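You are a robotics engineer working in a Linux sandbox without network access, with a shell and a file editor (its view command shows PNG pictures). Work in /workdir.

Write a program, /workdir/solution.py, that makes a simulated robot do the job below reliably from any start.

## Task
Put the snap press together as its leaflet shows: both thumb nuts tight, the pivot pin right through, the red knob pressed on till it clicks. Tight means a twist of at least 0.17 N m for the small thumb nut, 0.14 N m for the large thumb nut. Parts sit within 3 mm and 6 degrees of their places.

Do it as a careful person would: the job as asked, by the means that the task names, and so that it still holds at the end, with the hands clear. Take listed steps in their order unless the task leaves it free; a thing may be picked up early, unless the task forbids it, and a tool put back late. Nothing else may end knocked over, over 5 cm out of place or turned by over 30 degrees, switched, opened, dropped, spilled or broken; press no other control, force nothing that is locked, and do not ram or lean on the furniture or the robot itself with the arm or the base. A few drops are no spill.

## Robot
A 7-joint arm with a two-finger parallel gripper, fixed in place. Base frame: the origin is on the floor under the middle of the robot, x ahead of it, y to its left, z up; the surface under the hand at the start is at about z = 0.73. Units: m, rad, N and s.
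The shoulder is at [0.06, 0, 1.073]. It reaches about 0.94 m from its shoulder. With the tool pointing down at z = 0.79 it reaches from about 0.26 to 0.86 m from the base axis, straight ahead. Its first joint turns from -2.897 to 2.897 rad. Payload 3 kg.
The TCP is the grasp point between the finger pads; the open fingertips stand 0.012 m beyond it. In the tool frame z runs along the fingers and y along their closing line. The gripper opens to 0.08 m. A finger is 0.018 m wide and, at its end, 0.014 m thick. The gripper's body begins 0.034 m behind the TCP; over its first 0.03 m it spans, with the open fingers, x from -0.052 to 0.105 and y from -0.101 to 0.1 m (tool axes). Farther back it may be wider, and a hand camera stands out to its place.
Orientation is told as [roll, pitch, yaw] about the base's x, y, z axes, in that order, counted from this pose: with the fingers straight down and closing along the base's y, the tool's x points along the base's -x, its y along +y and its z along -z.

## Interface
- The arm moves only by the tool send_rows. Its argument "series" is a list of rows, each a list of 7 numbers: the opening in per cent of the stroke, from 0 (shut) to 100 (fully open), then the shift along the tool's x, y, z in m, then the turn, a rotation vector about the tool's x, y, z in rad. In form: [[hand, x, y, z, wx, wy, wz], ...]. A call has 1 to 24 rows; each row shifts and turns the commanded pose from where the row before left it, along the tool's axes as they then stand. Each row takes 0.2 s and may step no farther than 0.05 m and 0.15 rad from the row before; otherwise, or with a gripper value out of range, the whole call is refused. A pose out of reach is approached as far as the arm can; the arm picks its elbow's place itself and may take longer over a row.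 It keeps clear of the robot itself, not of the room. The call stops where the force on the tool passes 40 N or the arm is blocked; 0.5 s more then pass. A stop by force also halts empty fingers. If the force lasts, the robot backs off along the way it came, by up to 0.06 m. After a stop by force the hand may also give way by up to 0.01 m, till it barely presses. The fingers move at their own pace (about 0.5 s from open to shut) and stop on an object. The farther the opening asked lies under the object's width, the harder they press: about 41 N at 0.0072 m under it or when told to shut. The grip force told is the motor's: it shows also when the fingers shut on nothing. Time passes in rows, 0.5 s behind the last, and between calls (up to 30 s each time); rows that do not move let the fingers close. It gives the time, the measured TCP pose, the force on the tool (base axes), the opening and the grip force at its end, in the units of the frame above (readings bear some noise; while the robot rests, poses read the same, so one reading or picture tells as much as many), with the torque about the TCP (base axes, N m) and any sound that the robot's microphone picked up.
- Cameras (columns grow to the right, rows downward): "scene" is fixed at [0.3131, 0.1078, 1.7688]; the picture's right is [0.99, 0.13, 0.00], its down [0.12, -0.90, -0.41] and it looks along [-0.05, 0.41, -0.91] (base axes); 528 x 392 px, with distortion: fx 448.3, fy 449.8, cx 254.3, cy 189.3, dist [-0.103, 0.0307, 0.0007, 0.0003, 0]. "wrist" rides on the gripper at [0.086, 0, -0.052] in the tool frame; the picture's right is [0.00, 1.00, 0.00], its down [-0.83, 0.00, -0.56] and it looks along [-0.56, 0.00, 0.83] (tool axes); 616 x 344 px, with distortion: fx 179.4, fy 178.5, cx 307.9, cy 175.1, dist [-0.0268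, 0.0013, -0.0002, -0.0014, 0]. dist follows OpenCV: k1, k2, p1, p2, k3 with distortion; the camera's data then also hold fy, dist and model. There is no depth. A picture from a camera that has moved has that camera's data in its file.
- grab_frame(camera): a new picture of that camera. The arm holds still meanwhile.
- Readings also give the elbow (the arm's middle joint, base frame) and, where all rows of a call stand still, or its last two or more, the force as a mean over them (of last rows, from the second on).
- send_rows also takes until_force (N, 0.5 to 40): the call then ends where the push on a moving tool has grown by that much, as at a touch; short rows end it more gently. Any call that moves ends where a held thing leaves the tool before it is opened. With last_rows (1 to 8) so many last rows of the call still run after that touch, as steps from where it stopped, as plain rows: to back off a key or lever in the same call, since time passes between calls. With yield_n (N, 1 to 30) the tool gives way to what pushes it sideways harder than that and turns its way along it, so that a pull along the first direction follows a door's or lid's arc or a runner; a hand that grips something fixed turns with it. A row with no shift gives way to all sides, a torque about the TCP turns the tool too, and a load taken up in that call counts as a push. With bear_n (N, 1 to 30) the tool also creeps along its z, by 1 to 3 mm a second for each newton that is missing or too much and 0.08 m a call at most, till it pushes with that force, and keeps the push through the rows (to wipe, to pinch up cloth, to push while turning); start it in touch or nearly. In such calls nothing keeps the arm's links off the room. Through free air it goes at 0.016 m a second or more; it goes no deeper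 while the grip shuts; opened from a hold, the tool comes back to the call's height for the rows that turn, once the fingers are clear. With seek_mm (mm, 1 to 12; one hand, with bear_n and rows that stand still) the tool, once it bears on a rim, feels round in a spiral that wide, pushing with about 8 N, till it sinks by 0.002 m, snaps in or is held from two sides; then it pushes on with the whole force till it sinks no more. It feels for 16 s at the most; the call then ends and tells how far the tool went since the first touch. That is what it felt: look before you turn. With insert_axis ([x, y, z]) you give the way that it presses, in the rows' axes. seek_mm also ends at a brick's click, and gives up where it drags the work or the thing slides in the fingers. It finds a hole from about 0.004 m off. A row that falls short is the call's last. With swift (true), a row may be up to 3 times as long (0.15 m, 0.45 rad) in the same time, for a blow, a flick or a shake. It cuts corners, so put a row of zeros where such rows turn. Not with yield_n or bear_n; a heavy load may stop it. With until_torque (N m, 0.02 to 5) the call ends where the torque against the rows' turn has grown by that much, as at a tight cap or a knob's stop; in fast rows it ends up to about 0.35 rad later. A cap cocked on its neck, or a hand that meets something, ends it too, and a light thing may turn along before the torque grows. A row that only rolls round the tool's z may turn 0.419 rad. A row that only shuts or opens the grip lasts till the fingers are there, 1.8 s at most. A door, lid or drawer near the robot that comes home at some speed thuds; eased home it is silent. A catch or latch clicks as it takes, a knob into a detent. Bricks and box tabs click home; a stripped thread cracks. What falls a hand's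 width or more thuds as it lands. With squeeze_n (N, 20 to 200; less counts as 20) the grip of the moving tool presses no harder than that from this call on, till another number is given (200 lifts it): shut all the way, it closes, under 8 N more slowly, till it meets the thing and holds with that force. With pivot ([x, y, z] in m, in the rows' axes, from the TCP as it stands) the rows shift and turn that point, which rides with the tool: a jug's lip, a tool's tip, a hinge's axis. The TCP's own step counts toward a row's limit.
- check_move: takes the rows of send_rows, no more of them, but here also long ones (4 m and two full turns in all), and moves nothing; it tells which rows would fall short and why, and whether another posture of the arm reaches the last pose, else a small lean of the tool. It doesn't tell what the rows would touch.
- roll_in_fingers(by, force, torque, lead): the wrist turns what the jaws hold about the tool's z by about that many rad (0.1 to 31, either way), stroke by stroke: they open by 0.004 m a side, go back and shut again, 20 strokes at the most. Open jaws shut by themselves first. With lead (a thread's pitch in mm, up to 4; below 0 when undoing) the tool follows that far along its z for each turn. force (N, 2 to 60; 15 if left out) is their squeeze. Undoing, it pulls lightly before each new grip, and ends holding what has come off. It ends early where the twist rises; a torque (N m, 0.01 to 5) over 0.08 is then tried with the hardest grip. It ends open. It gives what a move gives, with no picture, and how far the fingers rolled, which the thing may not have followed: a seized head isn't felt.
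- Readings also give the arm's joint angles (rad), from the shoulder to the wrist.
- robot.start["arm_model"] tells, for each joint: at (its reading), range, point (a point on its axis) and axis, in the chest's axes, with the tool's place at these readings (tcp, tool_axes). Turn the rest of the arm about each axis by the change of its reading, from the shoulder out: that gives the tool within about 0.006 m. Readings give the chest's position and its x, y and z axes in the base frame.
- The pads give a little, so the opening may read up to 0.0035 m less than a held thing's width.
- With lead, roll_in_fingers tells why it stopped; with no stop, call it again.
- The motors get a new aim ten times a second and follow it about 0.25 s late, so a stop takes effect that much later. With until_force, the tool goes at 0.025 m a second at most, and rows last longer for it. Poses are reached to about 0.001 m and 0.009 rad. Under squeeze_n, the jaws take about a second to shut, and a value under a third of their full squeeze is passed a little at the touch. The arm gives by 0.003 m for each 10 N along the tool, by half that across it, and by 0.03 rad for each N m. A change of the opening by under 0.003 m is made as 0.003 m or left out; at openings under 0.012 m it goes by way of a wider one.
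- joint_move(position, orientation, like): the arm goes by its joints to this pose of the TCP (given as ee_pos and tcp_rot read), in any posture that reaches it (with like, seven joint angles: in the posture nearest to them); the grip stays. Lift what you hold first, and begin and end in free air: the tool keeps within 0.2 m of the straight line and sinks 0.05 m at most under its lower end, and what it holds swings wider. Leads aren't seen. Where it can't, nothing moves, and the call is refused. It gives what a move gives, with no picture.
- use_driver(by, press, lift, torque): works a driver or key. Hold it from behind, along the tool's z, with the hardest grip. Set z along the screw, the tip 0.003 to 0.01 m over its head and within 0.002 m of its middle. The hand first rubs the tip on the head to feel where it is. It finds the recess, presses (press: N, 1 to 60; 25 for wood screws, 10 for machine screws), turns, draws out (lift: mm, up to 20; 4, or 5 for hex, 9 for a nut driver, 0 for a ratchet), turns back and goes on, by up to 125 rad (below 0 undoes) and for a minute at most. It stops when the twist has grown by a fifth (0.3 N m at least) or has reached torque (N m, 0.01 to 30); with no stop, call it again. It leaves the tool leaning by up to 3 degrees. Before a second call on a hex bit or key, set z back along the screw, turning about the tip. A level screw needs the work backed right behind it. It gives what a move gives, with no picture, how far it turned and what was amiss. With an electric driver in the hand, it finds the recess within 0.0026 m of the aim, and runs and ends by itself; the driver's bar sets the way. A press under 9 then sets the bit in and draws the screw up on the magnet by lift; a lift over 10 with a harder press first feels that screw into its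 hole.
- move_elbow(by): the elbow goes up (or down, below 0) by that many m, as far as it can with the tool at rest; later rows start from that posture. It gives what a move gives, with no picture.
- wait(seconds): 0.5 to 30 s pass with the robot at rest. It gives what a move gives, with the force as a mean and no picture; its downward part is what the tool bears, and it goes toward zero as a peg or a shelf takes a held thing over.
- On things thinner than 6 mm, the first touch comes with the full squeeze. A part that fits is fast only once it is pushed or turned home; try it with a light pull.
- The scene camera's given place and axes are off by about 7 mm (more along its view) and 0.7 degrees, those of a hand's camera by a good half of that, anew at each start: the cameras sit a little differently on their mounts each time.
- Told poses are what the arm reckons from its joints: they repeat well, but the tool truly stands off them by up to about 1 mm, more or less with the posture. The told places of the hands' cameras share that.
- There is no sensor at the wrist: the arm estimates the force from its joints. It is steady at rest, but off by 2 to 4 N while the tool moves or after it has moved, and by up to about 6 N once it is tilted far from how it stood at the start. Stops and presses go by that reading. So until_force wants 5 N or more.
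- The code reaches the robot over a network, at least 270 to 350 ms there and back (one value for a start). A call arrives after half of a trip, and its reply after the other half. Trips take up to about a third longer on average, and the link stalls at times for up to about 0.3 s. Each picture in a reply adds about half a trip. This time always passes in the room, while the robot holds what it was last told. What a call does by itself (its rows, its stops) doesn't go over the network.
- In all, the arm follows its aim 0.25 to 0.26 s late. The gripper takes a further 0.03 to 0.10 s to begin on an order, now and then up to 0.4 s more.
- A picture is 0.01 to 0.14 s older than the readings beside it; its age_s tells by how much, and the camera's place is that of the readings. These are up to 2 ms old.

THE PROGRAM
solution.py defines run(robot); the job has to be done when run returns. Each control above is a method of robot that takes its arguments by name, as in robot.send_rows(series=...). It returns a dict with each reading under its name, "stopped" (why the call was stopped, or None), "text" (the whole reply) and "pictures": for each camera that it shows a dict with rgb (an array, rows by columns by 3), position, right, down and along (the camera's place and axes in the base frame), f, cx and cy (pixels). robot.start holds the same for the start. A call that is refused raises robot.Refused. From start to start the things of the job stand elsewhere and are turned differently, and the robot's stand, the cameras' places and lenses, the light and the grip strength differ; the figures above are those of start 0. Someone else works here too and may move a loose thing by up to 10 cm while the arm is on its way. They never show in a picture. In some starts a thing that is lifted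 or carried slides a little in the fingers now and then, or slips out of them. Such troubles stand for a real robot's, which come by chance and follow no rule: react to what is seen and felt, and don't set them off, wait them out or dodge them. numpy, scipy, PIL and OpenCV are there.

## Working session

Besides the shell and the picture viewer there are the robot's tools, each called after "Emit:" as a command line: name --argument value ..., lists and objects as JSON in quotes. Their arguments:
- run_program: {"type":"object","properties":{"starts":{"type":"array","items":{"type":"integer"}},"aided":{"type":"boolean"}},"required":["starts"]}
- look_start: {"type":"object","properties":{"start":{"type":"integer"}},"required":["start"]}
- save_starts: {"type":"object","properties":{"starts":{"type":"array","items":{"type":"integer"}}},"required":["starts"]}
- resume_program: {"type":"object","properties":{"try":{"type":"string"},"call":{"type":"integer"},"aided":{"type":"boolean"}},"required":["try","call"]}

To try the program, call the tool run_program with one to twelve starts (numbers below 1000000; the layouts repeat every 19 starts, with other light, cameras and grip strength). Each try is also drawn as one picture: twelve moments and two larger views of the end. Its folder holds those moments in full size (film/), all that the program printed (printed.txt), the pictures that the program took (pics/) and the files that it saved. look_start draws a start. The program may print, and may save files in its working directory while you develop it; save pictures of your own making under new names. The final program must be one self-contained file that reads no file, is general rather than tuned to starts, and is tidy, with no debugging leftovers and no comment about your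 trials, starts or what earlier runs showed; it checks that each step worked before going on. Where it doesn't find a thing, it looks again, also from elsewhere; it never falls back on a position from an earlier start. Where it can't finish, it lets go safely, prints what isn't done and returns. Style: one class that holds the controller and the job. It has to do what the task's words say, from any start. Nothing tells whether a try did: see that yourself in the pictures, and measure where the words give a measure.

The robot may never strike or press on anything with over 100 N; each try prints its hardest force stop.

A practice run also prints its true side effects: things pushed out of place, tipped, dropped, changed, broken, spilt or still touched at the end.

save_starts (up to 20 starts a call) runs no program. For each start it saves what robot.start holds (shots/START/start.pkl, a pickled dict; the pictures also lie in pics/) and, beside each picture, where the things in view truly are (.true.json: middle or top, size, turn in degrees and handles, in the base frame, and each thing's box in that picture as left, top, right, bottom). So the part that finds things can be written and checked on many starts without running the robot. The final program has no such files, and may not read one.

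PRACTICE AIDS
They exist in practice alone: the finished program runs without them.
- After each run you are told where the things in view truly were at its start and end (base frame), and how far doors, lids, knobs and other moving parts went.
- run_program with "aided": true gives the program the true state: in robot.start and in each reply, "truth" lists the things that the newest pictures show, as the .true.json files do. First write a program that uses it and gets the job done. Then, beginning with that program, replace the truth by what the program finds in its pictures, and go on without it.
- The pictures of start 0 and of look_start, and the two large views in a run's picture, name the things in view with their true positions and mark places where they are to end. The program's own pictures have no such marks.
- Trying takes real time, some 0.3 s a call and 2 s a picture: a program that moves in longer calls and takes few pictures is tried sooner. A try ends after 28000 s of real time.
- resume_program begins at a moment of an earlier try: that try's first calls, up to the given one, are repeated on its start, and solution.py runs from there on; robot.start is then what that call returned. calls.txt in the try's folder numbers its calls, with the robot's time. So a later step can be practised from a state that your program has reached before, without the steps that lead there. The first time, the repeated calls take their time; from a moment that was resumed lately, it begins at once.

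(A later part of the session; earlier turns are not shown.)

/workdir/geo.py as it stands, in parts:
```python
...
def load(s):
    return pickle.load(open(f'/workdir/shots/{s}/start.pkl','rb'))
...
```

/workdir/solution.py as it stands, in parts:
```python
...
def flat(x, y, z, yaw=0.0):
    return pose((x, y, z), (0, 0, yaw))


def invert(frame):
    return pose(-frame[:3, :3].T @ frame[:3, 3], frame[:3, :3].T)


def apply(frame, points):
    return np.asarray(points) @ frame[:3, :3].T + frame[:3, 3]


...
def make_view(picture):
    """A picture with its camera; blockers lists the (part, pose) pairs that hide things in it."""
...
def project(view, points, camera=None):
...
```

```bash
cd /workdir && sed -n 1280,1640p solution.py
```

```text
            seat = seat @ flat(0, 0, 0, turn_of(invert(seat) @ self.place_of(part))[2])
        starts = [seat @ pose(by * MM * part.out) for by in SLIDES] + (self.swung_lever() if part is LEVER else [])
        frame, support = refit(view, part, seat, part.play, starts, known, seat[:3, :3])
        if support + colour_fit([view], [clues(view, part, known)], part, frame) < 0.8:
            raise self.lose(part, seat[:3, 3], 'is not on its seat')
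        self.note(part, frame)
        proud = (invert(seat) @ frame)[:3, 3] @ part.out
        if proud > part.slack + 0.002:
            raise self.lose(part, seat[:3, 3], 'stands out of its seat')
        return proud, error * [1, 1, 0]

    # ------------------------------------------------------------ handling

    def plan(self, part, *without):
        """The best way to take the part straight to its seat."""
        room = self.room(self.obstacles(part, *without))
        return carry(part, station(part, self.place_of(part), room), station(part, self.seat_of(part), room))

    def free_spot(self, obstacles):
        """The roomiest bare place on the bench in front of the press, well within reach."""
        spots = apply(self.place_of(BASE), box(np.arange(-0.24, 0.3, 0.02), np.arange(-0.32, -0.13, 0.02), [0]))
        spots[:, 2] = self.ground
        space = cKDTree(thinned(obstacles * [1, 1, 0], 0.005)).query(spots * [1, 1, 0])[0]
        return spots[np.argmin(0.3 * abs(length((spots - SHOULDER)[:, :2]) - 0.56) - np.minimum(space, 0.13))]

    def parking(self, part, *without):
        """The best way to set the part down elsewhere; its cost includes the way on, by two more stops at the most."""
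        obstacles = self.obstacles(part, *without)
        room, spot = self.room(obstacles), self.free_spot(obstacles)
        stops = [station(part, resting(part, rest, spot, yaw), room) for rest in part.rests[:3]
                 for yaw in (YAWS[:1] if part.round and abs(rest[2, 2]) > 0.99 else YAWS)]
        end = station(part, self.seat_of(part), room)
        onward = [min(carry(part, stop, end).cost, rolling(part, stop.frame, room).cost,
                      36 - 4 * stop.frame[2, :3] @ end.frame[2, :3]) for stop in stops]
        for _ in range(2):
            onward = [min(cost, PARKING + best_stop(part, stop, stops, onward).cost) for stop, cost in zip(stops, onward)]
        return best_stop(part, station(part, self.place_of(part), room), stops, onward)

    def grasp(self, part, route, roughly=False):
        """Takes hold of the part, slowly if it may turn in the fingers."""
        self.opening = route.width + GAP
        self.travel(shifted(self.place_of(part) @ route.hold, 0.04 * UP))
        views = [self.look()]
        grasp = self.track(part, views) @ route.hold
        self.glide(shifted(grasp, 0.025 * UP))
        if self.advance(grasp, 0.004, 7) > 0.0035:
            raise self.lose(part, grasp[:3, 3], 'has something in the way of the fingers')
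        views.append(self.look())
        grasp = self.track(part, views) @ route.hold
        if length(grasp[:3, 3] - self.tool[:3, 3]) > 0.001:
            self.advance(grasp, 0.002, 7)
        off_centre = (invert(self.tool) @ grasp)[:3, 3] * [1, 0, 1]
        if roughly:
            openings = list(np.arange(self.opening, 0.012, -0.003))
            self.follow([self.command] * len(openings), openings)
        self.set_fingers(0)
        if self.width < 0.003 or abs(self.width - route.width) > 0.004 and not roughly:
            raise self.lose(part, grasp[:3, 3], 'is not gripped as meant')
        self.held, self.held_width, self.in_hand = part, self.width, pose(off_centre) @ invert(route.hold)
        self.origin = self.things.pop(part.name)[1]

    def pick(self, part, route, roughly=False):
        """Takes the part up, drawing it straight out first if it is in its seat."""
        self.grasp(part, route, roughly)
        seat = self.seat_of(part)
        if length((seat - self.origin)[:3, 3]) < part.entry and seat[:3, 2] @ self.origin[:3, 2] > 0.98:
            self.nudge(seat[:3, :3] @ part.out * (part.entry + 0.003), 0.004)
        self.nudge(0.03 * UP)

    def let_go(self):
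        part, self.held = self.held, None
        self.note(part, self.tool @ self.in_hand)
        self.set_fingers(self.held_width + GAP)
        self.nudge(0.035 * UP)

    def set_down(self, goal):
        """Sets the held part down, by touch."""
        self.travel(shifted(goal @ invert(self.in_hand), 0.03 * UP))
        self.measure_hold(self.look())
        if self.advance(shifted(goal @ invert(self.in_hand), 0.006 * UP), 0.004, 7) < 0.002:
            self.advance(goal @ invert(self.in_hand), 0.001, 6, OVERTRAVEL)
        self.let_go()

    def park(self, part, route):
        self.pick(part, route)
        self.set_down(on_ground(part, route.goal, self.ground))
        self.note(part, toppled(part, self.place_of(part), self.ground))

    def roll_over(self, part, route):
        self.grasp(part, route)
        self.follow([shifted(frame @ invert(self.in_hand), 0.0005 * UP) for frame in rolling_over(part, self.origin)])
        self.let_go()
        self.note(part, toppled(part, self.place_of(part), self.ground))

    def fetch(self, part):
        """Brings a part that no proper hold can get at toward the open, where it has to be looked at anew.

        Rather than lift it far from its middle, the hand drags it to where it can be held better.
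        """
        frame, obstacles = self.place_of(part), self.obstacles(part)
        rough, room, spot = roughly_held(part, frame), self.room(obstacles), self.free_spot(obstacles)
        start, stops = station(rough, frame, room), [station(rough, resting(part, frame, spot, yaw), room) for yaw in YAWS]
        route = best_stop(rough, start, stops, np.zeros(len(stops)), 1)
        if route.cost >= OUT_OF_REACH:
            raise self.lose(part, apply(frame, part.middle), 'lies where the hand cannot get at it')
        lopsided = length(apply(route.hold, FINGERTIP * UP) - part.skin.mean(0)) > 0.022 and at_rest(part, frame, self.ground)
        if lopsided and (drag := dragging(rough, start, room)):
            self.grasp(part, drag, roughly=True)
            self.advance(shifted(self.command, (drag.goal - frame)[:3, 3] + 0.001 * UP), 0.004, 12)
            self.let_go()
        else:
            self.pick(part, route, roughly=True)
            self.set_down(route.goal)
        self.lose(part, apply(self.place_of(part), part.middle), 'has been fetched')
        self.find_missing()

    def make_room(self, part):
        """Sets the part aside if it isn't flat on the bench, or if the parts before it would shut it in."""
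        frame, obstacles = self.place_of(part), self.obstacles(part)
        before = [apply(self.seat_of(other), other.skin) for other in LEAFLET_ORDER[:LEAFLET_ORDER.index(part)]]
        now, later = ((part.costs + station(part, frame, self.room(np.vstack([obstacles, *more]))).costs).min()
                      for more in ([], before))
        settled = at_rest(part, frame, self.ground) or part is PIN and at_rest(part, frame, self.ground + IN_STAND)
        if later > now + PARKING or not (settled or self.is_due(part)):
            route = self.parking(part)
            if route.cost < OUT_OF_REACH:
                self.park(part, route)

    def prepare(self, part):
        """The way to the seat, after changing whatever hinders it much: a neighbour's place, or the part's own lie."""
        for _ in range(6):
            route, frame = self.plan(part), self.place_of(part)
            if route.cost < PARKING + 1:
                return route
            roll = rolling(part, frame, self.room(self.obstacles(part)))
            if roll.cost < min(route.cost, 10):
                self.roll_over(part, roll)
                continue
            ends = np.array([frame[:3, 3], self.seat_of(part)[:3, 3]])
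            near = [other for other in self.loose() if other is not part
                    and length(ends - self.place_of(other)[:3, 3]).min() < 0.13 + other.radius]
            options = [(self.parking(part).cost, part)]
            options += [(min(self.plan(part, other).cost, self.parking(part, other).cost + PARKING) + 0.5, other) for other in near]
            cost, other = min(options, key=first)
            if route.cost < min(cost + PARKING, OUT_OF_REACH):
                return route
            aside = self.parking(other)
            if max(cost, aside.cost) < OUT_OF_REACH:
                self.park(other, aside)
            else:
                self.fetch(part)
        raise RuntimeError(f'there is no way to bring the {part.name} to its seat')

    # ------------------------------------------------------------ the steps

    def push_on(self, part, spin, out):
        """Measures anew how far out of its seat the held part stands, and pushes it on; gives the way left."""
        left = (self.tool - self.aim(part, spin))[:3, 3] @ out
        return left - MM + self.advance(shifted(self.command, -out * MM), 0.002, 10, max(left, 0) + OVERTRAVEL)

    def insert(self, part, route):
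        """Brings the held part to its seat, feeling for the way in where it catches."""
        seat = self.seat_of(part)
        spin, out = invert(seat) @ route.goal, seat[:3, :3] @ part.out
        self.travel(shifted(route.goal @ invert(self.in_hand), out * (part.entry + 0.025) + part.hover * UP))
        for _ in range(3):
            self.glide(shifted(self.aim(part, spin), out * (part.entry + 0.006)))
            home = self.aim(part, spin)
            self.glide(shifted(home, out * (part.entry + 0.003)))
            left = self.advance(home, 0.002, 8, OVERTRAVEL)
            if left > part.slack:
                left = self.push_on(part, spin, out)
            if left > part.slack:
                self.follow([self.command] * 3, bear_n=12, seek_mm=3, insert_axis=(-out @ self.tool[:3, :3]).tolist())
                left = self.push_on(part, spin, out)
            if MM - OVERTRAVEL < left < part.slack:
                return
            self.nudge(out * (part.entry + 0.02 - left), 0.005)
        raise RuntimeError(f'the {part.name} does not go home')

    def press_on(self):
        """Presses the held knob harder and harder till it clicks, then eases the lever back up, straight over the head."""
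        start = self.force[2]
        for _ in range(12):
            if self.clicked or self.force[2] - start > 26:
                break
            self.nudge(-0.002 * UP, 0.001)
        self.follow(between(self.command, self.tool, 0.002))
        if not self.clicked:
            self.nudge((KNOB.entry + 0.01) * UP, 0.005)
            raise RuntimeError(f'the {KNOB.name} does not click')
        self.note(LEVER, self.seat_of(LEVER))
        self.nudge((self.seat_of(KNOB) - self.command @ self.in_hand)[:3, 3], 0.002)

    def check_ends(self, part):
        """Looks closely which end is up, if a standing part with like ends has been lost; tells whether all is as thought."""
        frame = self.place_of(part)
        if not part.mark or part.name not in self.strayed or abs(frame[2, 2]) < 0.99:
            return True
        upright, peered = frame if frame[2, 2] > 0 else turned_over(part, frame), peered_at(part)
        poses = station(peered, upright, self.room(self.obstacles(part)))
        if poses.costs.min() >= OUT_OF_REACH:
            return True
        self.opening, close = STROKE, poses.tools[np.argmin(poses.costs + peered.costs)]
        self.travel(shifted(close, 0.04 * UP))
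        self.advance(close, 0.004, 7)
        view = self.look()
        upright, support = fit_pose([view], part, upright, STANDING, self.others(part))
        if support < 0.4:
            raise self.lose(part, frame[:3, 3], 'is not where it was')
        self.strayed.remove(part.name)
        self.note(part, upright if top_is_up(view, part, upright) else turned_over(part, upright))
        return self.place_of(part)[2, 2] * frame[2, 2] > 0

    def fit(self, part):
        self.check_ends(part)
        if not self.is_seated(part) or part is KNOB and not self.clicked:
            route = self.prepare(part)
            self.pick(part, route)
            self.clicked = False
            self.insert(part, route)
            if part is LEVER:
                self.follow([shifted(self.tool, 0.0005 * self.seat_of(part)[:3, 0])])
                self.advance(shifted(self.command, -part.hover * UP), 0.001, 5, 0.001)
            if part is KNOB:
                self.press_on()
            self.let_go()
            self.inspect(part, self.look_beside(part) if part is LEVER else self.look())
            if not self.check_ends(part):
                raise RuntimeError(f'the {part.name} is upside down')
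        self.fitted.append(part.name)

    def push_through(self, pin):
        """Pushes the pin on with the shut fingers till its head is felt to meet the fork."""
        seat = self.seat_of(pin)
        home = tool_pose(apply(seat, BEHIND_PIN) + 0.004 * UP, turn_of(self.place_of(BASE))[2] + np.pi / 2)
        self.opening = 0
        self.travel(shifted(home, -0.016 * seat[:3, 2]))
        left = self.advance(home, 0.001, 10, 0.008)
        self.nudge(-0.01 * seat[:3, 2])
        self.nudge(0.035 * UP)
        if not -0.004 < left < 0.002:
            raise RuntimeError(f'the {pin.name} is not right through')
        self.fastened.append(pin.name)

    def rolled(self, by, rate):
        count = int(abs(by) / rate) + 1
        return [self.command @ flat(0, 0, 0, by * (i + 1) / count) for i in range(count)]

    def reach_round(self, nut, height, gap, error):
        """Brings the open fingers round the nut, their tips so high over its seat; gives how far they can roll."""
        self.opening = nut.widths[0] + gap
        place = apply(self.seat_of(nut), (height + FINGERTIP) * UP)
        start, sweep = widest_stroke(place, self.opening, self.room(self.obstacles(nut)))
        self.travel(shifted(start, error + 0.012 * UP))
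        self.advance(shifted(start, error), 0.003, 7)
        return sweep

    def run_down(self, nut, height, angle, error):
        """Turns the nut by the angle in quick strokes with a light grip."""
        sweep = self.reach_round(nut, height, GAP, error)
        forth = [self.command] + self.rolled(sweep, 0.4)
        poses = forth + forth[-1:] * 2 + forth[::-1] + forth[:1] * 2
        openings = [nut.widths[0] - 0.004] * (len(forth) + 2) + [self.opening] * (len(forth) + 2)
        count = int(angle / sweep) + 1
        self.follow(poses * count, openings * count)

    def resists(self, sweep, torque, strokes):
        """Makes slow strokes with the full grip, so many at the most; tells whether the torque stopped two of them."""
        start, opening, stops = self.command, self.opening, 0
        for _ in range(strokes):
            self.set_fingers(0)
            stopped = self.follow(self.rolled(min(sweep, 0.7), 0.04), until_torque=torque)
            stops += 'torque' in (stopped or '')
            self.set_fingers(opening)
            self.glide(start)
            if stops == 2:
                return True
        return False

    def wrench(self, nut, error):
        """Draws a nut that is snug well over the tight twist, or as far as the pads hold; tells whether it did."""
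        sweep = self.reach_round(nut, NUT_HEIGHT / 2, GAP / 2, error)
        return self.resists(sweep, SNUG, 6) and (self.resists(sweep, TIGHT, 6) or self.resists(sweep, SNUG, 5))

    def tighten(self, nut):
        """Runs the nut down till it is seen to be on its seat, or all but so and to sink no more, and draws it tight."""
        before = np.inf
        for _ in range(10):
            proud, error = self.inspect(nut, self.look())
            stalled, before = before - 0.0003 < proud < 0.003, proud
            feed = np.clip(proud + 0.0005, 0.0005, 0.002)
            self.run_down(nut, NUT_HEIGHT + max(proud - feed, 0) - 0.003, 2 * np.pi * feed / nut.pitch, error)
            tight = (proud < feed or stalled) and self.wrench(nut, error)
            self.nudge(0.035 * UP)
            if tight and self.inspect(nut, self.look())[0] < (0.003 if stalled else 0.001):
                self.fastened.append(nut.name)
                return
        raise RuntimeError(f'the {nut.name} does not get tight')

    # ------------------------------------------------------------ the whole job

    def undone(self):
        """The (method, part) steps that are still to do, in the leaflet's order."""
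        steps = []
        for part in LEAFLET_ORDER:
            if part.name not in self.fitted:
                steps.append((self.fit, part))
            if (part.pitch or part is PIN) and part.name not in self.fastened:
                steps.append((self.tighten if part.pitch else self.push_through, part))
        return steps

    def work(self):
        if BASE.name not in self.things:
            self.survey()
        self.find_missing()
        for part in self.loose():
            self.make_room(part)
        for step, part in self.undone():
            step(part)

    def recover(self):
        """Frees the hand after a setback, and checks that no loosely set part has been knocked off."""
        if part := self.held:
            self.set_down(self.origin)
            self.lose(part, apply(self.origin, part.middle), 'has been put back')
        else:
            self.set_fingers(max(self.width, 0.02) + GAP if self.opening < self.width else self.opening)
            self.nudge(0.05 * UP)
        for part, next_on in (SPRING, RAM), (LEVER, KNOB):
            if part.name in self.fitted and next_on.name not in self.fitted:
                self.inspect(part, self.look_beside(part))

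    def withdraw(self):
        """Lets go of anything held, low down, and takes the hand clear of the press."""
        if self.held:
            with suppress(RuntimeError):
                self.advance(shifted(self.command, -0.3 * UP), 0.004, 6)
        if self.held:
            self.let_go()
        self.nudge(UP * max(self.ground + 0.3 - self.command[2, 3], 0.001))

    def build(self):
        setbacks = Counter()
        while sum(setbacks.values()) < SETBACKS and max(setbacks.values(), default=0) < SAME_SETBACKS:
            try:
                if setbacks:
                    self.recover()
                self.work()
                break
            except (RuntimeError, LookupError, ValueError, self.robot.Refused) as setback:
                print(f'Setback: {setback}')
                setbacks[str(setback)] += 1
                self.shunned.append(self.tool)
        self.withdraw()
        undone = [f'{step.__name__} the {part.name}'.replace('_', ' ') for step, part in self.undone()]
        print(f'Not done: {", ".join(undone)}.' if undone else 'The press is put together.')


def run(robot):
    PressBuilder(robot).build()
```

Emit:
run_program --starts '[113,114,115,116,117,118,119,120,121,122,123,124]'

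```text
start 113: the program ran to its end; ended at 1149 s after 470 calls; force stops 0; side effects: none; picture: runs/038_start113/film.png
truly, at the start (base frame, m): die holder middle [0.352, 0.738, 0.74], turned 44.0 degrees; lower die middle [0.62, 0.484, 0.741], turned -22.0 degrees; hem guide middle [0.214, 0.46, 0.743], turned 46.0 degrees; press head middle [0.123, 0.66, 0.774], turned -78.0 degrees; return spring middle [0.698, 0.263, 0.743], turned -157.0 degrees; press ram middle [0.623, 0.274, 0.772], turned -80.0 degrees; press lever middle [0.366, 0.531, 0.746], turned 6.0 degrees; pivot pin middle [0.741, 0.342, 0.76], turned -47.0 degrees; small thumb nut middle [0.335, 0.391, 0.739], turned -1.0 degrees; large thumb nut middle [0.411, 0.405, 0.739], turned -93.0 degrees; palm knob middle [0.383, 0.251, 0.743], turned -143.0 degrees
truly, at the end (base frame, m): die holder middle [0.523, 0.503, 0.754], turned 119.0 degrees; hem guide middle [0.559, 0.538, 0.757], turned -45.0 degrees; press head middle [0.481, 0.545, 0.855], turned -45.0 degrees; press ram middle [0.524, 0.502, 0.833], turned -51.0 degrees; press lever middle [0.535, 0.49, 0.889], turned -45.0 degrees; pivot pin middle [0.478, 0.54, 0.887], turned -45.0 degrees; small thumb nut middle [0.563, 0.542, 0.765], turned -33.0 degrees; large thumb nut middle [0.442, 0.583, 0.847], turned 14.0 degrees; palm knob middle [0.587, 0.438, 0.905], turned -55.0 degrees; snap press leaflet middle [0.707, 0.635, 0.863], turned -53.0 degrees; tool stand middle [0.723, 0.361, 0.753], turned -47.0 degrees; cone seat middle [0.808, 0.225, 0.735], turned -45.0 degrees
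Setback: the lower die is not where it was
Setback: the lower die slipped out of the fingers
The press is put together.

start 114: the program ran to its end; ended at 1222 s after 495 calls; force stops 0; side effects: none; picture: runs/038_start114/film.png
truly, at the start (base frame, m): die holder middle [0.079, 0.58, 0.74], turned 83.0 degrees; hem guide middle [0.327, 0.443, 0.743], turned -38.0 degrees; press head middle [0.266, 0.725, 0.774], turned 175.0 degrees; return spring middle [0.664, 0.498, 0.743], turned 62.0 degrees; press ram middle [0.481, 0.715, 0.748], turned 109.0 degrees; press lever middle [0.478, 0.345, 0.745], turned 97.0 degrees; pivot pin middle [0.665, 0.365, 0.76], turned -56.0 degrees; small thumb nut middle [0.309, 0.596, 0.739], turned -137.0 degrees; large thumb nut middle [0.367, 0.519, 0.739], turned -19.0 degrees; palm knob middle [0.577, 0.486, 0.743], turned -60.0 degrees
truly, at the end (base frame, m): die holder middle [0.488, 0.537, 0.754], turned 83.0 degrees; hem guide middle [0.524, 0.574, 0.757], turned -45.0 degrees; press head middle [0.446, 0.58, 0.855], turned -45.0 degrees; press ram middle [0.488, 0.537, 0.833], turned -141.0 degrees; press lever middle [0.5, 0.525, 0.889], turned -45.0 degrees; pivot pin middle [0.443, 0.575, 0.887], turned -45.0 degrees; small thumb nut middle [0.528, 0.577, 0.765], turned -157.0 degrees; large thumb nut middle [0.407, 0.619, 0.847], turned -77.0 degrees; palm knob middle [0.552, 0.473, 0.904], turned -30.0 degrees; tool stand middle [0.651, 0.387, 0.753], turned -56.0 degrees; snap press leaflet middle [0.627, 0.752, 0.863], turned -47.0 degrees; cone seat middle [0.772, 0.26, 0.735], turned -45.0 degrees
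Setback: the press ram slipped out of the fingers
The press is put together.

start 115: the program ran to its end; ended at 923 s after 411 calls; force stops 0; side effects: none; picture: runs/038_start115/film.png
truly, at the start (base frame, m): die holder middle [0.717, 0.227, 0.74], turned 112.0 degrees; lower die middle [0.495, 0.02, 0.741], turned -108.0 degrees; hem guide middle [0.547, 0.121, 0.743], turned -173.0 degrees; press head middle [0.599, 0.418, 0.774], turned 24.0 degrees; return spring middle [0.77, -0.131, 0.743], turned 149.0 degrees; press ram middle [0.586, -0.271, 0.772], turned 3.0 degrees; press lever middle [0.589, -0.14, 0.745], turned -76.0 degrees; pivot pin middle [0.685, -0.293, 0.76], turned -106.0 degrees; small thumb nut middle [0.548, 0.196, 0.739], turned -113.0 degrees; large thumb nut middle [0.555, 0.013, 0.739], turned 112.0 degrees; palm knob middle [0.442, -0.212, 0.743], turned -117.0 degrees
truly, at the end (base frame, m): die holder middle [0.675, -0.015, 0.754], turned 162.0 degrees; hem guide middle [0.725, -0.015, 0.757], turned -89.0 degrees; press head middle [0.675, 0.045, 0.855], turned -90.0 degrees; return spring middle [0.675, -0.015, 0.85], turned -135.0 degrees; press ram middle [0.675, -0.015, 0.833], turned 49.0 degrees; press lever middle [0.676, -0.032, 0.889], turned -90.0 degrees; pivot pin middle [0.67, 0.043, 0.886], turned -90.0 degrees; small thumb nut middle [0.731, -0.015, 0.765], turned -161.0 degrees; large thumb nut middle [0.675, 0.1, 0.847], turned 173.0 degrees; palm knob middle [0.676, -0.105, 0.905], turned -11.0 degrees; tool stand middle [0.691, -0.268, 0.753], turned -106.0 degrees; snap press leaflet middle [0.918, 0.01, 0.863], turned -90.0 degrees; cone seat middle [0.68, -0.412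, 0.735], turned -90.0 degrees; cone seat middle [0.77, -0.412, 0.735], turned -90.0 degrees
The press is put together.

start 116: the program ran to its end; ended at 1253 s after 508 calls; force stops 0; side effects: none; picture: runs/038_start116/film.png
truly, at the start (base frame, m): die holder middle [0.568, -0.047, 0.74], turned 59.0 degrees; lower die middle [0.369, -0.131, 0.741], turned 48.0 degrees; hem guide middle [0.569, 0.317, 0.743], turned 129.0 degrees; press head middle [0.638, 0.185, 0.774], turned -107.0 degrees; return spring middle [0.484, 0.009, 0.743], turned -43.0 degrees; press ram middle [0.573, -0.186, 0.772], turned -105.0 degrees; press lever middle [0.552, -0.384, 0.745], turned -33.0 degrees; pivot pin middle [0.702, -0.266, 0.76], turned -87.0 degrees; small thumb nut middle [0.503, 0.076, 0.739], turned 50.0 degrees; large thumb nut middle [0.516, -0.179, 0.739], turned -72.0 degrees; palm knob middle [0.597, -0.112, 0.743], turned 42.0 degrees; cone holder middle [0.535, -0.51, 0.75], turned -90.0 degrees; tool stand middle [0.701, -0.24, 0.753], turned -87.0 degrees
truly, at the end (base frame, m): die holder middle [0.675, -0.065, 0.754], turned -16.0 degrees; lower die middle [0.676, -0.065, 0.764], turned 18.0 degrees; hem guide middle [0.726, -0.065, 0.757], turned -90.0 degrees; press head middle [0.675, -0.005, 0.855], turned -90.0 degrees; return spring middle [0.675, -0.066, 0.85], turned -118.0 degrees; press ram middle [0.675, -0.065, 0.833], turned -1.0 degrees; press lever middle [0.675, -0.082, 0.889], turned -90.0 degrees; pivot pin middle [0.669, -0.006, 0.886], turned -98.0 degrees; small thumb nut middle [0.731, -0.065, 0.765], turned 14.0 degrees; large thumb nut middle [0.675, 0.05, 0.847], turned 154.0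 degrees; palm knob middle [0.675, -0.155, 0.905], turned 116.0 degrees; tool stand middle [0.701, -0.239, 0.753], turned -87.0 degrees; snap press leaflet middle [0.924, 0.033, 0.863], turned -92.0 degrees; cone seat middle [0.68, -0.462, 0.735], turned -90.0 degrees; cone seat middle [0.77, -0.462, 0.735], turned -90.0 degrees
Setback: the pivot pin slipped out of the fingers
Setback: the press lever slipped out of the fingers
The press is put together.

start 117: the program ran to its end; ended at 1251 s after 530 calls; force stops 0; side effects: none; picture: runs/038_start117/film.png
truly, at the start (base frame, m): die holder middle [0.349, 0.675, 0.74], turned 163.0 degrees; lower die middle [0.646, 0.496, 0.741], turned -35.0 degrees; hem guide middle [0.256, 0.648, 0.743], turned -79.0 degrees; press head middle [0.371, 0.811, 0.774], turned 119.0 degrees; return spring middle [0.46, 0.714, 0.743], turned 149.0 degrees; press ram middle [0.399, 0.502, 0.772], turned -33.0 degrees; press lever middle [0.467, 0.322, 0.745], turned -168.0 degrees; pivot pin middle [0.725, 0.363, 0.76], turned -10.0 degrees; small thumb nut middle [0.353, 0.416, 0.739], turned -83.0 degrees; large thumb nut middle [0.442, 0.457, 0.739], turned 149.0 degrees; palm knob middle [0.618, 0.31, 0.743], turned 45.0 degrees; tool stand middle [0.699, 0.367, 0.753], turned -10.0 degrees; cone holder middle [0.774, 0.124, 0.75], turned -45.0 degrees
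truly, at the end (base frame, m): die holder middle [0.559, 0.537, 0.754], turned -167.0 degrees; lower die middle [0.559, 0.537, 0.764], turned -20.0 degrees; press head middle [0.516, 0.58, 0.855], turned -45.0 degrees; return spring middle [0.56, 0.537, 0.85], turned -150.0 degrees; press ram middle [0.559, 0.537, 0.833], turned 27.0 degrees; press lever middle [0.571, 0.526, 0.889], turned -45.0 degrees; pivot pin middle [0.514, 0.575, 0.887], turned -45.0 degrees; small thumb nut middle [0.598, 0.577, 0.765], turned 100.0 degrees; large thumb nut middle [0.477, 0.619, 0.847], turned -1.0 degrees; palm knob middle [0.623, 0.474, 0.905], turned 76.0 degrees; tool stand middle [0.699, 0.367, 0.753], turned -10.0 degrees; snap press leaflet middle [0.76, 0.677, 0.863], turned -42.0 degrees; cone seat middle [0.843, 0.26, 0.735], turned -45.0 degrees; cone seat middle [0.907, 0.324, 0.735], turned -45.0 degrees
Setback: the press head slipped out of the fingers
The press is put together.

start 118: the program ran to its end; ended at 1105 s after 474 calls; force stops 0; side effects: none; picture: runs/038_start118/film.png
truly, at the start (base frame, m): die holder middle [0.351, 0.406, 0.74], turned -109.0 degrees; lower die middle [0.751, 0.522, 0.741], turned -121.0 degrees; hem guide middle [0.246, 0.571, 0.743], turned 23.0 degrees; press head middle [0.424, 0.647, 0.774], turned -153.0 degrees; return spring middle [0.732, 0.441, 0.743], turned 143.0 degrees; press ram middle [0.59, 0.479, 0.786], turned -175.0 degrees; press lever middle [0.683, 0.334, 0.745], turned -131.0 degrees; pivot pin middle [0.786, 0.262, 0.76], turned -28.0 degrees; small thumb nut middle [0.359, 0.525, 0.739], turned 50.0 degrees; large thumb nut middle [0.526, 0.415, 0.739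], turned 100.0 degrees; palm knob middle [0.646, 0.37, 0.743], turned 81.0 degrees
truly, at the end (base frame, m): die holder middle [0.629, 0.467, 0.754], turned -170.0 degrees; hem guide middle [0.665, 0.502, 0.757], turned -44.0 degrees; press head middle [0.587, 0.509, 0.854], turned -45.0 degrees; return spring middle [0.629, 0.466, 0.85], turned -67.0 degrees; press ram middle [0.63, 0.467, 0.833], turned -176.0 degrees; press lever middle [0.641, 0.455, 0.89], turned -45.0 degrees; pivot pin middle [0.584, 0.504, 0.886], turned -45.0 degrees; small thumb nut middle [0.669, 0.506, 0.765], turned -112.0 degrees; large thumb nut middle [0.548, 0.548, 0.847], turned -5.0 degrees; palm knob middle [0.693, 0.403, 0.905], turned -24.0 degrees; tool stand middle [0.763, 0.274, 0.753], turned -28.0 degrees; snap press leaflet middle [0.763, 0.684, 0.863], turned -45.0 degrees; cone seat middle [0.914, 0.189, 0.735], turned -45.0 degrees; cone seat middle [0.977, 0.253, 0.735], turned -45.0 degrees
The press is put together.

start 119: the program ran to its end; ended at 1016 s after 428 calls; force stops 0; side effects: none; picture: runs/038_start119/film.png
truly, at the start (base frame, m): die holder middle [0.784, 0.054, 0.74], turned -56.0 degrees; lower die middle [0.475, 0.343, 0.741], turned 80.0 degrees; hem guide middle [0.667, 0.257, 0.743], turned 159.0 degrees; press head middle [0.395, 0.154, 0.774], turned -113.0 degrees; return spring middle [0.574, 0.149, 0.743], turned 105.0 degrees; press ram middle [0.71, -0.247, 0.772], turned 73.0 degrees; press lever middle [0.602, -0.205, 0.745], turned 70.0 degrees; pivot pin middle [0.725, -0.168, 0.76], turned -121.0 degrees; small thumb nut middle [0.523, 0.15, 0.739], turned 37.0 degrees; large thumb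 nut middle [0.494, -0.024, 0.739], turned 11.0 degrees; palm knob middle [0.475, -0.096, 0.743], turned -28.0 degrees
truly, at the end (base frame, m): die holder middle [0.675, 0.035, 0.754], turned 18.0 degrees; hem guide middle [0.727, 0.035, 0.757], turned -90.0 degrees; press head middle [0.675, 0.095, 0.855], turned -90.0 degrees; press ram middle [0.675, 0.035, 0.833], turned 104.0 degrees; press lever middle [0.676, 0.019, 0.889], turned -90.0 degrees; pivot pin middle [0.67, 0.093, 0.886], turned -89.0 degrees; small thumb nut middle [0.731, 0.035, 0.765], turned 4.0 degrees; large thumb nut middle [0.675, 0.15, 0.847], turned 87.0 degrees; palm knob middle [0.676, -0.055, 0.905], turned 77.0 degrees; tool stand middle [0.738, -0.145, 0.753], turned -121.0 degrees; snap press leaflet middle [0.927, 0.069, 0.863], turned -89.0 degrees; cone seat middle [0.68, -0.362, 0.735], turned -90.0 degrees; cone seat middle [0.77, -0.362, 0.735], turned -90.0 degrees
Setback: the lower die is not where it was
The press is put together.

start 120: the program ran to its end; ended at 926 s after 396 calls; force stops 0; side effects: none; picture: runs/038_start120/film.png
truly, at the start (base frame, m): die holder middle [0.284, 0.41, 0.74], turned 37.0 degrees; lower die middle [0.528, 0.348, 0.741], turned -112.0 degrees; hem guide middle [0.321, 0.502, 0.743], turned 106.0 degrees; press head middle [0.268, 0.79, 0.774], turned 62.0 degrees; return spring middle [0.423, 0.463, 0.743], turned 65.0 degrees; press ram middle [0.569, 0.601, 0.772], turned 38.0 degrees; press lever middle [0.543, 0.236, 0.745], turned -154.0 degrees; pivot pin middle [0.702, 0.354, 0.76], turned -30.0 degrees; small thumb nut middle [0.462, 0.413, 0.739], turned 168.0 degrees; large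 thumb nut middle [0.41, 0.387, 0.739], turned 126.0 degrees; palm knob middle [0.655, 0.475, 0.743], turned 93.0 degrees; tool stand middle [0.679, 0.367, 0.753], turned -30.0 degrees
truly, at the end (base frame, m): die holder middle [0.524, 0.502, 0.754], turned -83.0 degrees; hem guide middle [0.559, 0.538, 0.757], turned -45.0 degrees; press head middle [0.481, 0.545, 0.855], turned -45.0 degrees; return spring middle [0.525, 0.502, 0.85], turned 138.0 degrees; press ram middle [0.524, 0.502, 0.833], turned 8.0 degrees; press lever middle [0.536, 0.491, 0.889], turned -44.0 degrees; pivot pin middle [0.479, 0.539, 0.887], turned -44.0 degrees; small thumb nut middle [0.563, 0.542, 0.765], turned -62.0 degrees; large thumb nut middle [0.442, 0.583, 0.847], turned -129.0 degrees; palm knob middle [0.589, 0.439, 0.904], turned 154.0 degrees; tool stand middle [0.679, 0.367, 0.753], turned -30.0 degrees; snap press leaflet middle [0.727, 0.644, 0.863], turned -46.0 degrees
The press is put together.

start 121: the program ran to its end; ended at 1010 s after 424 calls; force stops 0; side effects: none; picture: runs/038_start121/film.png
truly, at the start (base frame, m): die holder middle [0.325, 0.653, 0.74], turned -109.0 degrees; lower die middle [0.561, 0.623, 0.741], turned -140.0 degrees; hem guide middle [0.144, 0.632, 0.743], turned 61.0 degrees; press head middle [0.235, 0.81, 0.774], turned -140.0 degrees; return spring middle [0.233, 0.483, 0.743], turned -93.0 degrees; press ram middle [0.557, 0.332, 0.772], turned -160.0 degrees; press lever middle [0.349, 0.413, 0.745], turned 139.0 degrees; pivot pin middle [0.599, 0.405, 0.76], turned -28.0 degrees; small thumb nut middle [0.365, 0.533, 0.739], turned -87.0 degrees; large thumb nut middle [0.436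, 0.423, 0.739], turned -160.0 degrees; palm knob middle [0.479, 0.307, 0.743], turned 40.0 degrees; tool stand middle [0.576, 0.417, 0.753], turned -28.0 degrees
truly, at the end (base frame, m): hem guide middle [0.524, 0.574, 0.757], turned -46.0 degrees; press head middle [0.446, 0.58, 0.855], turned -45.0 degrees; press ram middle [0.488, 0.537, 0.833], turned -145.0 degrees; press lever middle [0.499, 0.525, 0.889], turned -46.0 degrees; pivot pin middle [0.443, 0.575, 0.886], turned -46.0 degrees; small thumb nut middle [0.528, 0.577, 0.765], turned -124.0 degrees; large thumb nut middle [0.407, 0.619, 0.847], turned -39.0 degrees; palm knob middle [0.55, 0.472, 0.905], turned 167.0 degrees; tool stand middle [0.576, 0.417, 0.753], turned -28.0 degrees; snap press leaflet middle [0.635, 0.735, 0.863], turned -45.0 degrees; cone seat middle [0.772, 0.26, 0.735], turned -45.0 degrees; cone seat middle [0.836, 0.324, 0.735], turned -45.0 degrees
Setback: the palm knob is not where it was
The press is put together.

start 122: the program ran to its end; ended at 999 s after 441 calls; force stops 0; side effects: none; picture: runs/038_start122/film.png
truly, at the start (base frame, m): die holder middle [0.457, 0.063, 0.74], turned -58.0 degrees; lower die middle [0.716, 0.297, 0.741], turned 74.0 degrees; hem guide middle [0.775, 0.134, 0.743], turned 115.0 degrees; press head middle [0.548, 0.255, 0.774], turned -19.0 degrees; return spring middle [0.68, -0.245, 0.743], turned -118.0 degrees; press ram middle [0.619, -0.013, 0.772], turned 80.0 degrees; press lever middle [0.549, -0.225, 0.745], turned 175.0 degrees; pivot pin middle [0.774, -0.231, 0.76], turned -70.0 degrees; small thumb nut middle [0.666, 0.153, 0.739], turned -108.0 degrees; large thumb nut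 middle [0.544, -0.107, 0.739], turned 6.0 degrees; palm knob middle [0.612, -0.082, 0.743], turned 14.0 degrees
truly, at the end (base frame, m): die holder middle [0.725, -0.065, 0.754], turned -148.0 degrees; lower die middle [0.726, -0.065, 0.764], turned 89.0 degrees; hem guide middle [0.776, -0.065, 0.757], turned -90.0 degrees; press head middle [0.725, -0.005, 0.855], turned -90.0 degrees; return spring middle [0.726, -0.065, 0.85], turned -56.0 degrees; press ram middle [0.725, -0.065, 0.833], turned 110.0 degrees; press lever middle [0.725, -0.082, 0.889], turned -90.0 degrees; pivot pin middle [0.72, -0.006, 0.887], turned -90.0 degrees; small thumb nut middle [0.781, -0.065, 0.765], turned 154.0 degrees; large thumb nut middle [0.725, 0.05, 0.847], turned 67.0 degrees; palm knob middle [0.725, -0.155, 0.904], turned 74.0 degrees; tool stand middle [0.765, -0.206, 0.753], turned -70.0 degrees; snap press leaflet middle [0.969, -0.054, 0.863], turned -88.0 degrees; cone seat middle [0.73, -0.462, 0.735], turned -90.0 degrees
The press is put together.

start 123: the program ran to its end; ended at 958 s after 420 calls; force stops 0; side effects: none; picture: runs/038_start123/film.png
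truly, at the start (base frame, m): die holder middle [0.584, 0.124, 0.74], turned -28.0 degrees; lower die middle [0.447, -0.081, 0.741], turned -179.0 degrees; hem guide middle [0.704, 0.213, 0.743], turned 6.0 degrees; press head middle [0.75, 0.322, 0.774], turned -8.0 degrees; return spring middle [0.546, 0.029, 0.743], turned -118.0 degrees; press ram middle [0.558, -0.031, 0.772], turned -149.0 degrees; press lever middle [0.661, -0.116, 0.745], turned 2.0 degrees; pivot pin middle [0.603, -0.284, 0.76], turned -129.0 degrees; small thumb nut middle [0.502, 0.053, 0.739], turned -176.0 degrees; large thumb nut middle [0.51, -0.104, 0.739], turned 160.0 degrees; palm knob middle [0.378, -0.101, 0.743], turned -39.0 degrees; cone holder middle [0.535, -0.46, 0.75], turned -90.0 degrees; tool stand middle [0.62, -0.264, 0.753], turned -129.0 degrees
truly, at the end (base frame, m): die holder middle [0.675, -0.015, 0.754], turned 76.0 degrees; hem guide middle [0.726, -0.015, 0.757], turned -90.0 degrees; press head middle [0.675, 0.045, 0.854], turned -90.0 degrees; press ram middle [0.675, -0.015, 0.833], turned 121.0 degrees; press lever middle [0.675, -0.031, 0.889], turned -90.0 degrees; pivot pin middle [0.669, 0.043, 0.886], turned -90.0 degrees; small thumb nut middle [0.731, -0.015, 0.765], turned -180.0 degrees; large thumb nut middle [0.675, 0.1, 0.847], turned -50.0 degrees; palm knob middle [0.674, -0.105, 0.905], turned 50.0 degrees; tool stand middle [0.621, -0.264, 0.753], turned -130.0 degrees; snap press leaflet middle [0.915, 0.058, 0.863], turned -88.0 degrees; cone seat middle [0.68, -0.412, 0.735], turned -90.0 degrees; cone seat middle [0.77, -0.412, 0.735], turned -90.0 degrees
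The press is put together.

start 124: the program ran to its end; ended at 980 s after 431 calls; force stops 0; side effects: none; picture: runs/038_start124/film.png
truly, at the start (base frame, m): die holder middle [0.331, 0.63, 0.74], turned -85.0 degrees; lower die middle [0.467, 0.373, 0.741], turned 61.0 degrees; hem guide middle [0.22, 0.667, 0.743], turned 137.0 degrees; press head middle [0.33, 0.733, 0.774], turned -39.0 degrees; return spring middle [0.459, 0.706, 0.743], turned 9.0 degrees; press ram middle [0.756, 0.308, 0.772], turned 167.0 degrees; press lever middle [0.53, 0.261, 0.745], turned -131.0 degrees; pivot pin middle [0.762, 0.406, 0.76], turned -26.0 degrees; small thumb nut middle [0.43, 0.404, 0.739], turned 148.0 degrees; large thumb nut middle [0.361, 0.308, 0.739], turned -27.0 degrees; palm knob middle [0.604, 0.431, 0.743], turned 90.0 degrees
truly, at the end (base frame, m): die holder middle [0.523, 0.502, 0.754], turned -70.0 degrees; hem guide middle [0.559, 0.538, 0.757], turned -45.0 degrees; press head middle [0.481, 0.545, 0.855], turned -45.0 degrees; press ram middle [0.524, 0.502, 0.833], turned -178.0 degrees; press lever middle [0.535, 0.49, 0.889], turned -45.0 degrees; pivot pin middle [0.478, 0.539, 0.886], turned -45.0 degrees; small thumb nut middle [0.563, 0.542, 0.765], turned 127.0 degrees; large thumb nut middle [0.442, 0.583, 0.847], turned 48.0 degrees; palm knob middle [0.587, 0.437, 0.905], turned 120.0 degrees; tool stand middle [0.739, 0.417, 0.753], turned -26.0 degrees; snap press leaflet middle [0.716, 0.669, 0.863], turned -46.0 degrees; cone seat middle [0.808, 0.225, 0.735], turned -45.0 degrees; cone seat middle [0.871, 0.288, 0.735], turned -45.0 degrees
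The press is put together.
```

View /workdir/runs/038_start121/film.png

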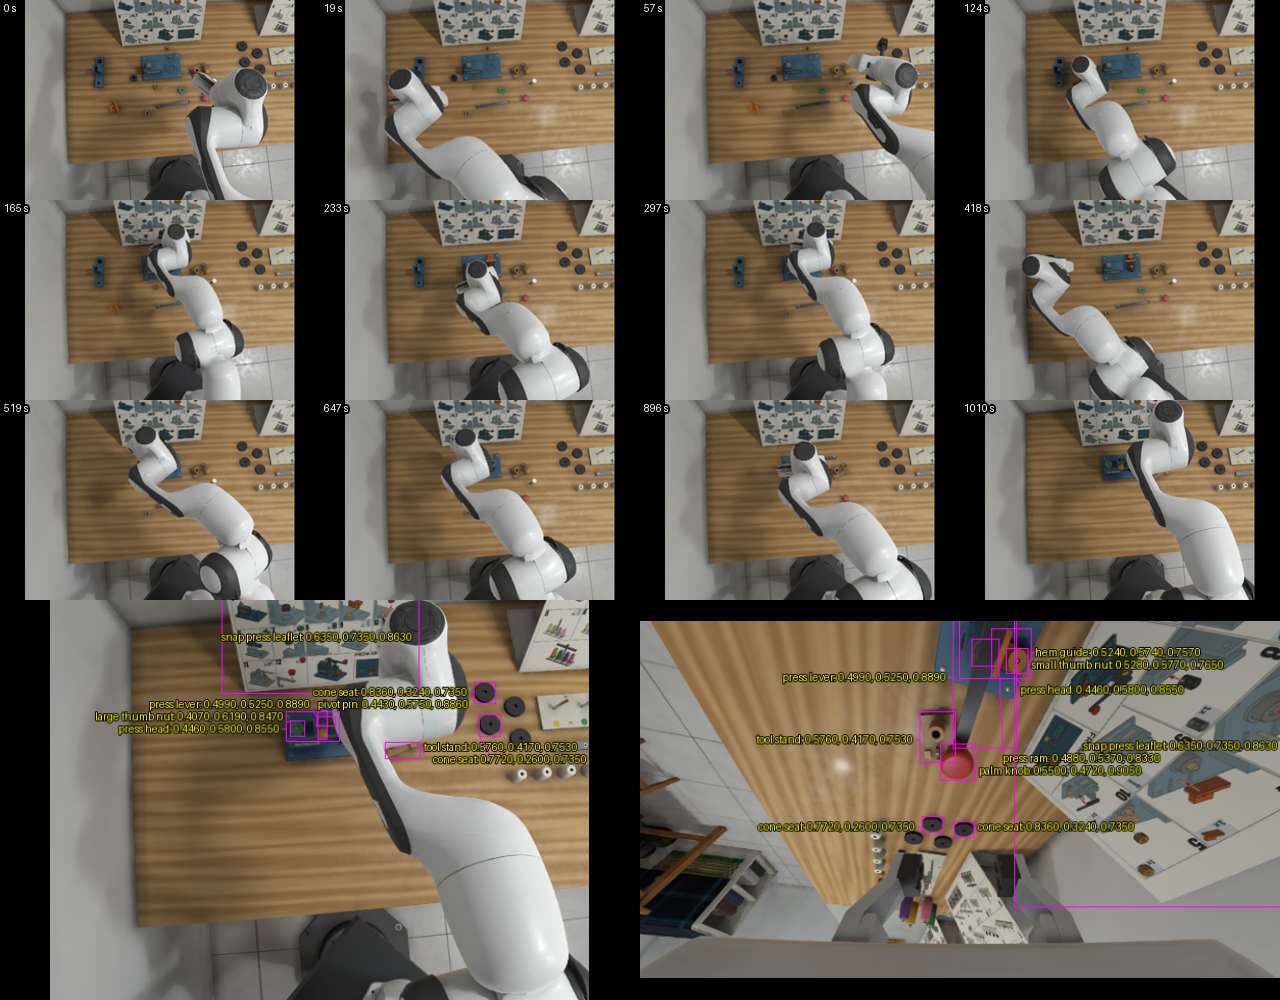

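```bash
cd /workdir && ls runs/038_start121 runs/038_start121/film && ls runs/038_start121/pics | tail -8 && tail -30 runs/038_start121/calls.txt | cut -c1-200
```

```text
runs/038_start121:
calls.txt
film
film.png
pics
printed.txt
solution.py

runs/038_start121/film:
00_0s.png
01_19s.png
02_57s.png
03_124s.png
04_165s.png
05_233s.png
06_297s.png
07_418s.png
08_519s.png
09_647s.png
10_896s.png
11_1010s.png
449_wrist.json
449_wrist.png
455_wrist.json
455_wrist.png
458_wrist.json
458_wrist.png
471_wrist.json
471_wrist.png
395 959.6 s send_rows
396 961.0 s wait
397 961.5 s grab_frame
398 962.9 s send_rows
399 965.2 s send_rows
400 966.6 s wait
401 967.0 s grab_frame
402 969.0 s send_rows
403 970.5 s send_rows
404 976.3 s send_rows
405 979.8 s send_rows
406 981.2 s wait
407 981.5 s grab_frame
408 983.8 s send_rows
409 985.2 s wait
410 985.6 s grab_frame
411 987.7 s send_rows
412 990.9 s send_rows
413 992.5 s send_rows
414 994.0 s send_rows
415 995.5 s send_rows
416 996.9 s send_rows
417 998.4 s send_rows
418 1000.1 s send_rows
419 1001.6 s send_rows
420 1003.7 s send_rows
421 1005.2 s send_rows
422 1006.5 s wait
423 1007.0 s grab_frame
424 1009.7 s send_rows
```

```bash
cd /workdir && cat > t57.py <<'E'
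import glob, json, numpy as np, cv2, sys
import solution as S
truth = {113:(0.523,0.503,-45),114:(0.488,0.537,-45),115:(0.675,-0.015,-90),116:(0.675,-0.065,-90),117:(0.559,0.537,-45),118:(0.629,0.467,-45),119:(0.675,0.035,-90),120:(0.524,0.502,-45),121:(0.488,0.537,-45),122:(0.725,-0.065,-90),123:(0.675,-0.015,-90),124:(0.523,0.502,-45)}
tiles=[]
for s,(x,y,yaw) in truth.items():
    press=S.flat(x,y,0.7305,np.radians(yaw))
    best=None
    files=sorted(glob.glob(f'runs/038_start{s}/pics/*_wrist.json'))
    for f in files[len(files)*2//3:]:
        j=json.load(open(f))
        j=j.get('camera',j) if 'position' not in j else j
        p=S.apply(S.invert(press),j['position'])
        if p[1]<-0.05 and abs(p[0])<0.06 and p[2]<0.32: best=f,j
    f,j=best
    img=cv2.imread(f.replace('.json','.png'))
    j=dict(j,rgb=img[...,::-1]); v=S.make_view(j)
    c=S.project(v,S.apply(press,(-0.02,0,0.1)))
    t=cv2.warpAffine(img,np.array([[2.2,0,190-2.2*c[0]],[0,2.2,150-2.2*c[1]]]),(380,330),flags=cv2.INTER_CUBIC)
    cv2.putText(t,str(s),(4,18),0,0.6,(255,255,255),2); tiles.append(t)
cv2.imwrite('v.png',np.vstack([np.hstack(tiles[i:i+4]) for i in (0,4,8)]))
E
python3 t57.py
```

```text
(no output)
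```

View /workdir/v.png

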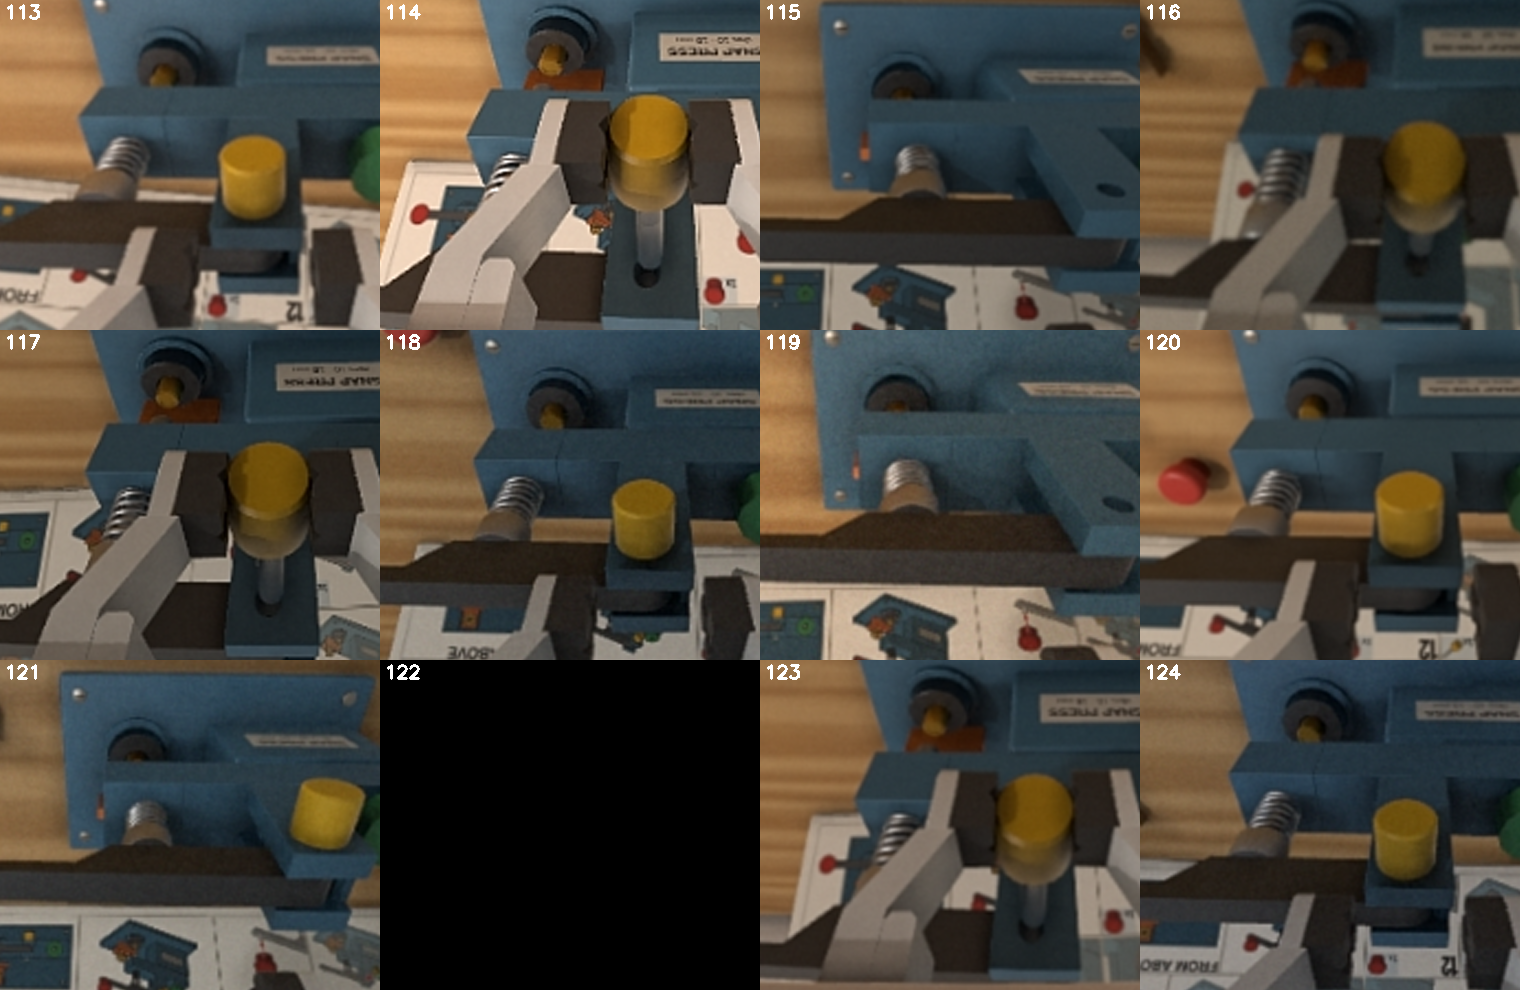

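```bash
cd /workdir && cmp solution.py runs/038_start124/solution.py && echo "same file" && grep -nE "open\(|pickle|truth|imwrite|^class " solution.py; cat runs/038_start*/printed.txt | sort | uniq -c
```

```text
same file
968:class PressBuilder:
      2 Setback: the lower die is not where it was
      1 Setback: the lower die slipped out of the fingers
      1 Setback: the palm knob is not where it was
      1 Setback: the pivot pin slipped out of the fingers
      1 Setback: the press head slipped out of the fingers
      1 Setback: the press lever slipped out of the fingers
      1 Setback: the press ram slipped out of the fingers
     12 The press is put together.
```

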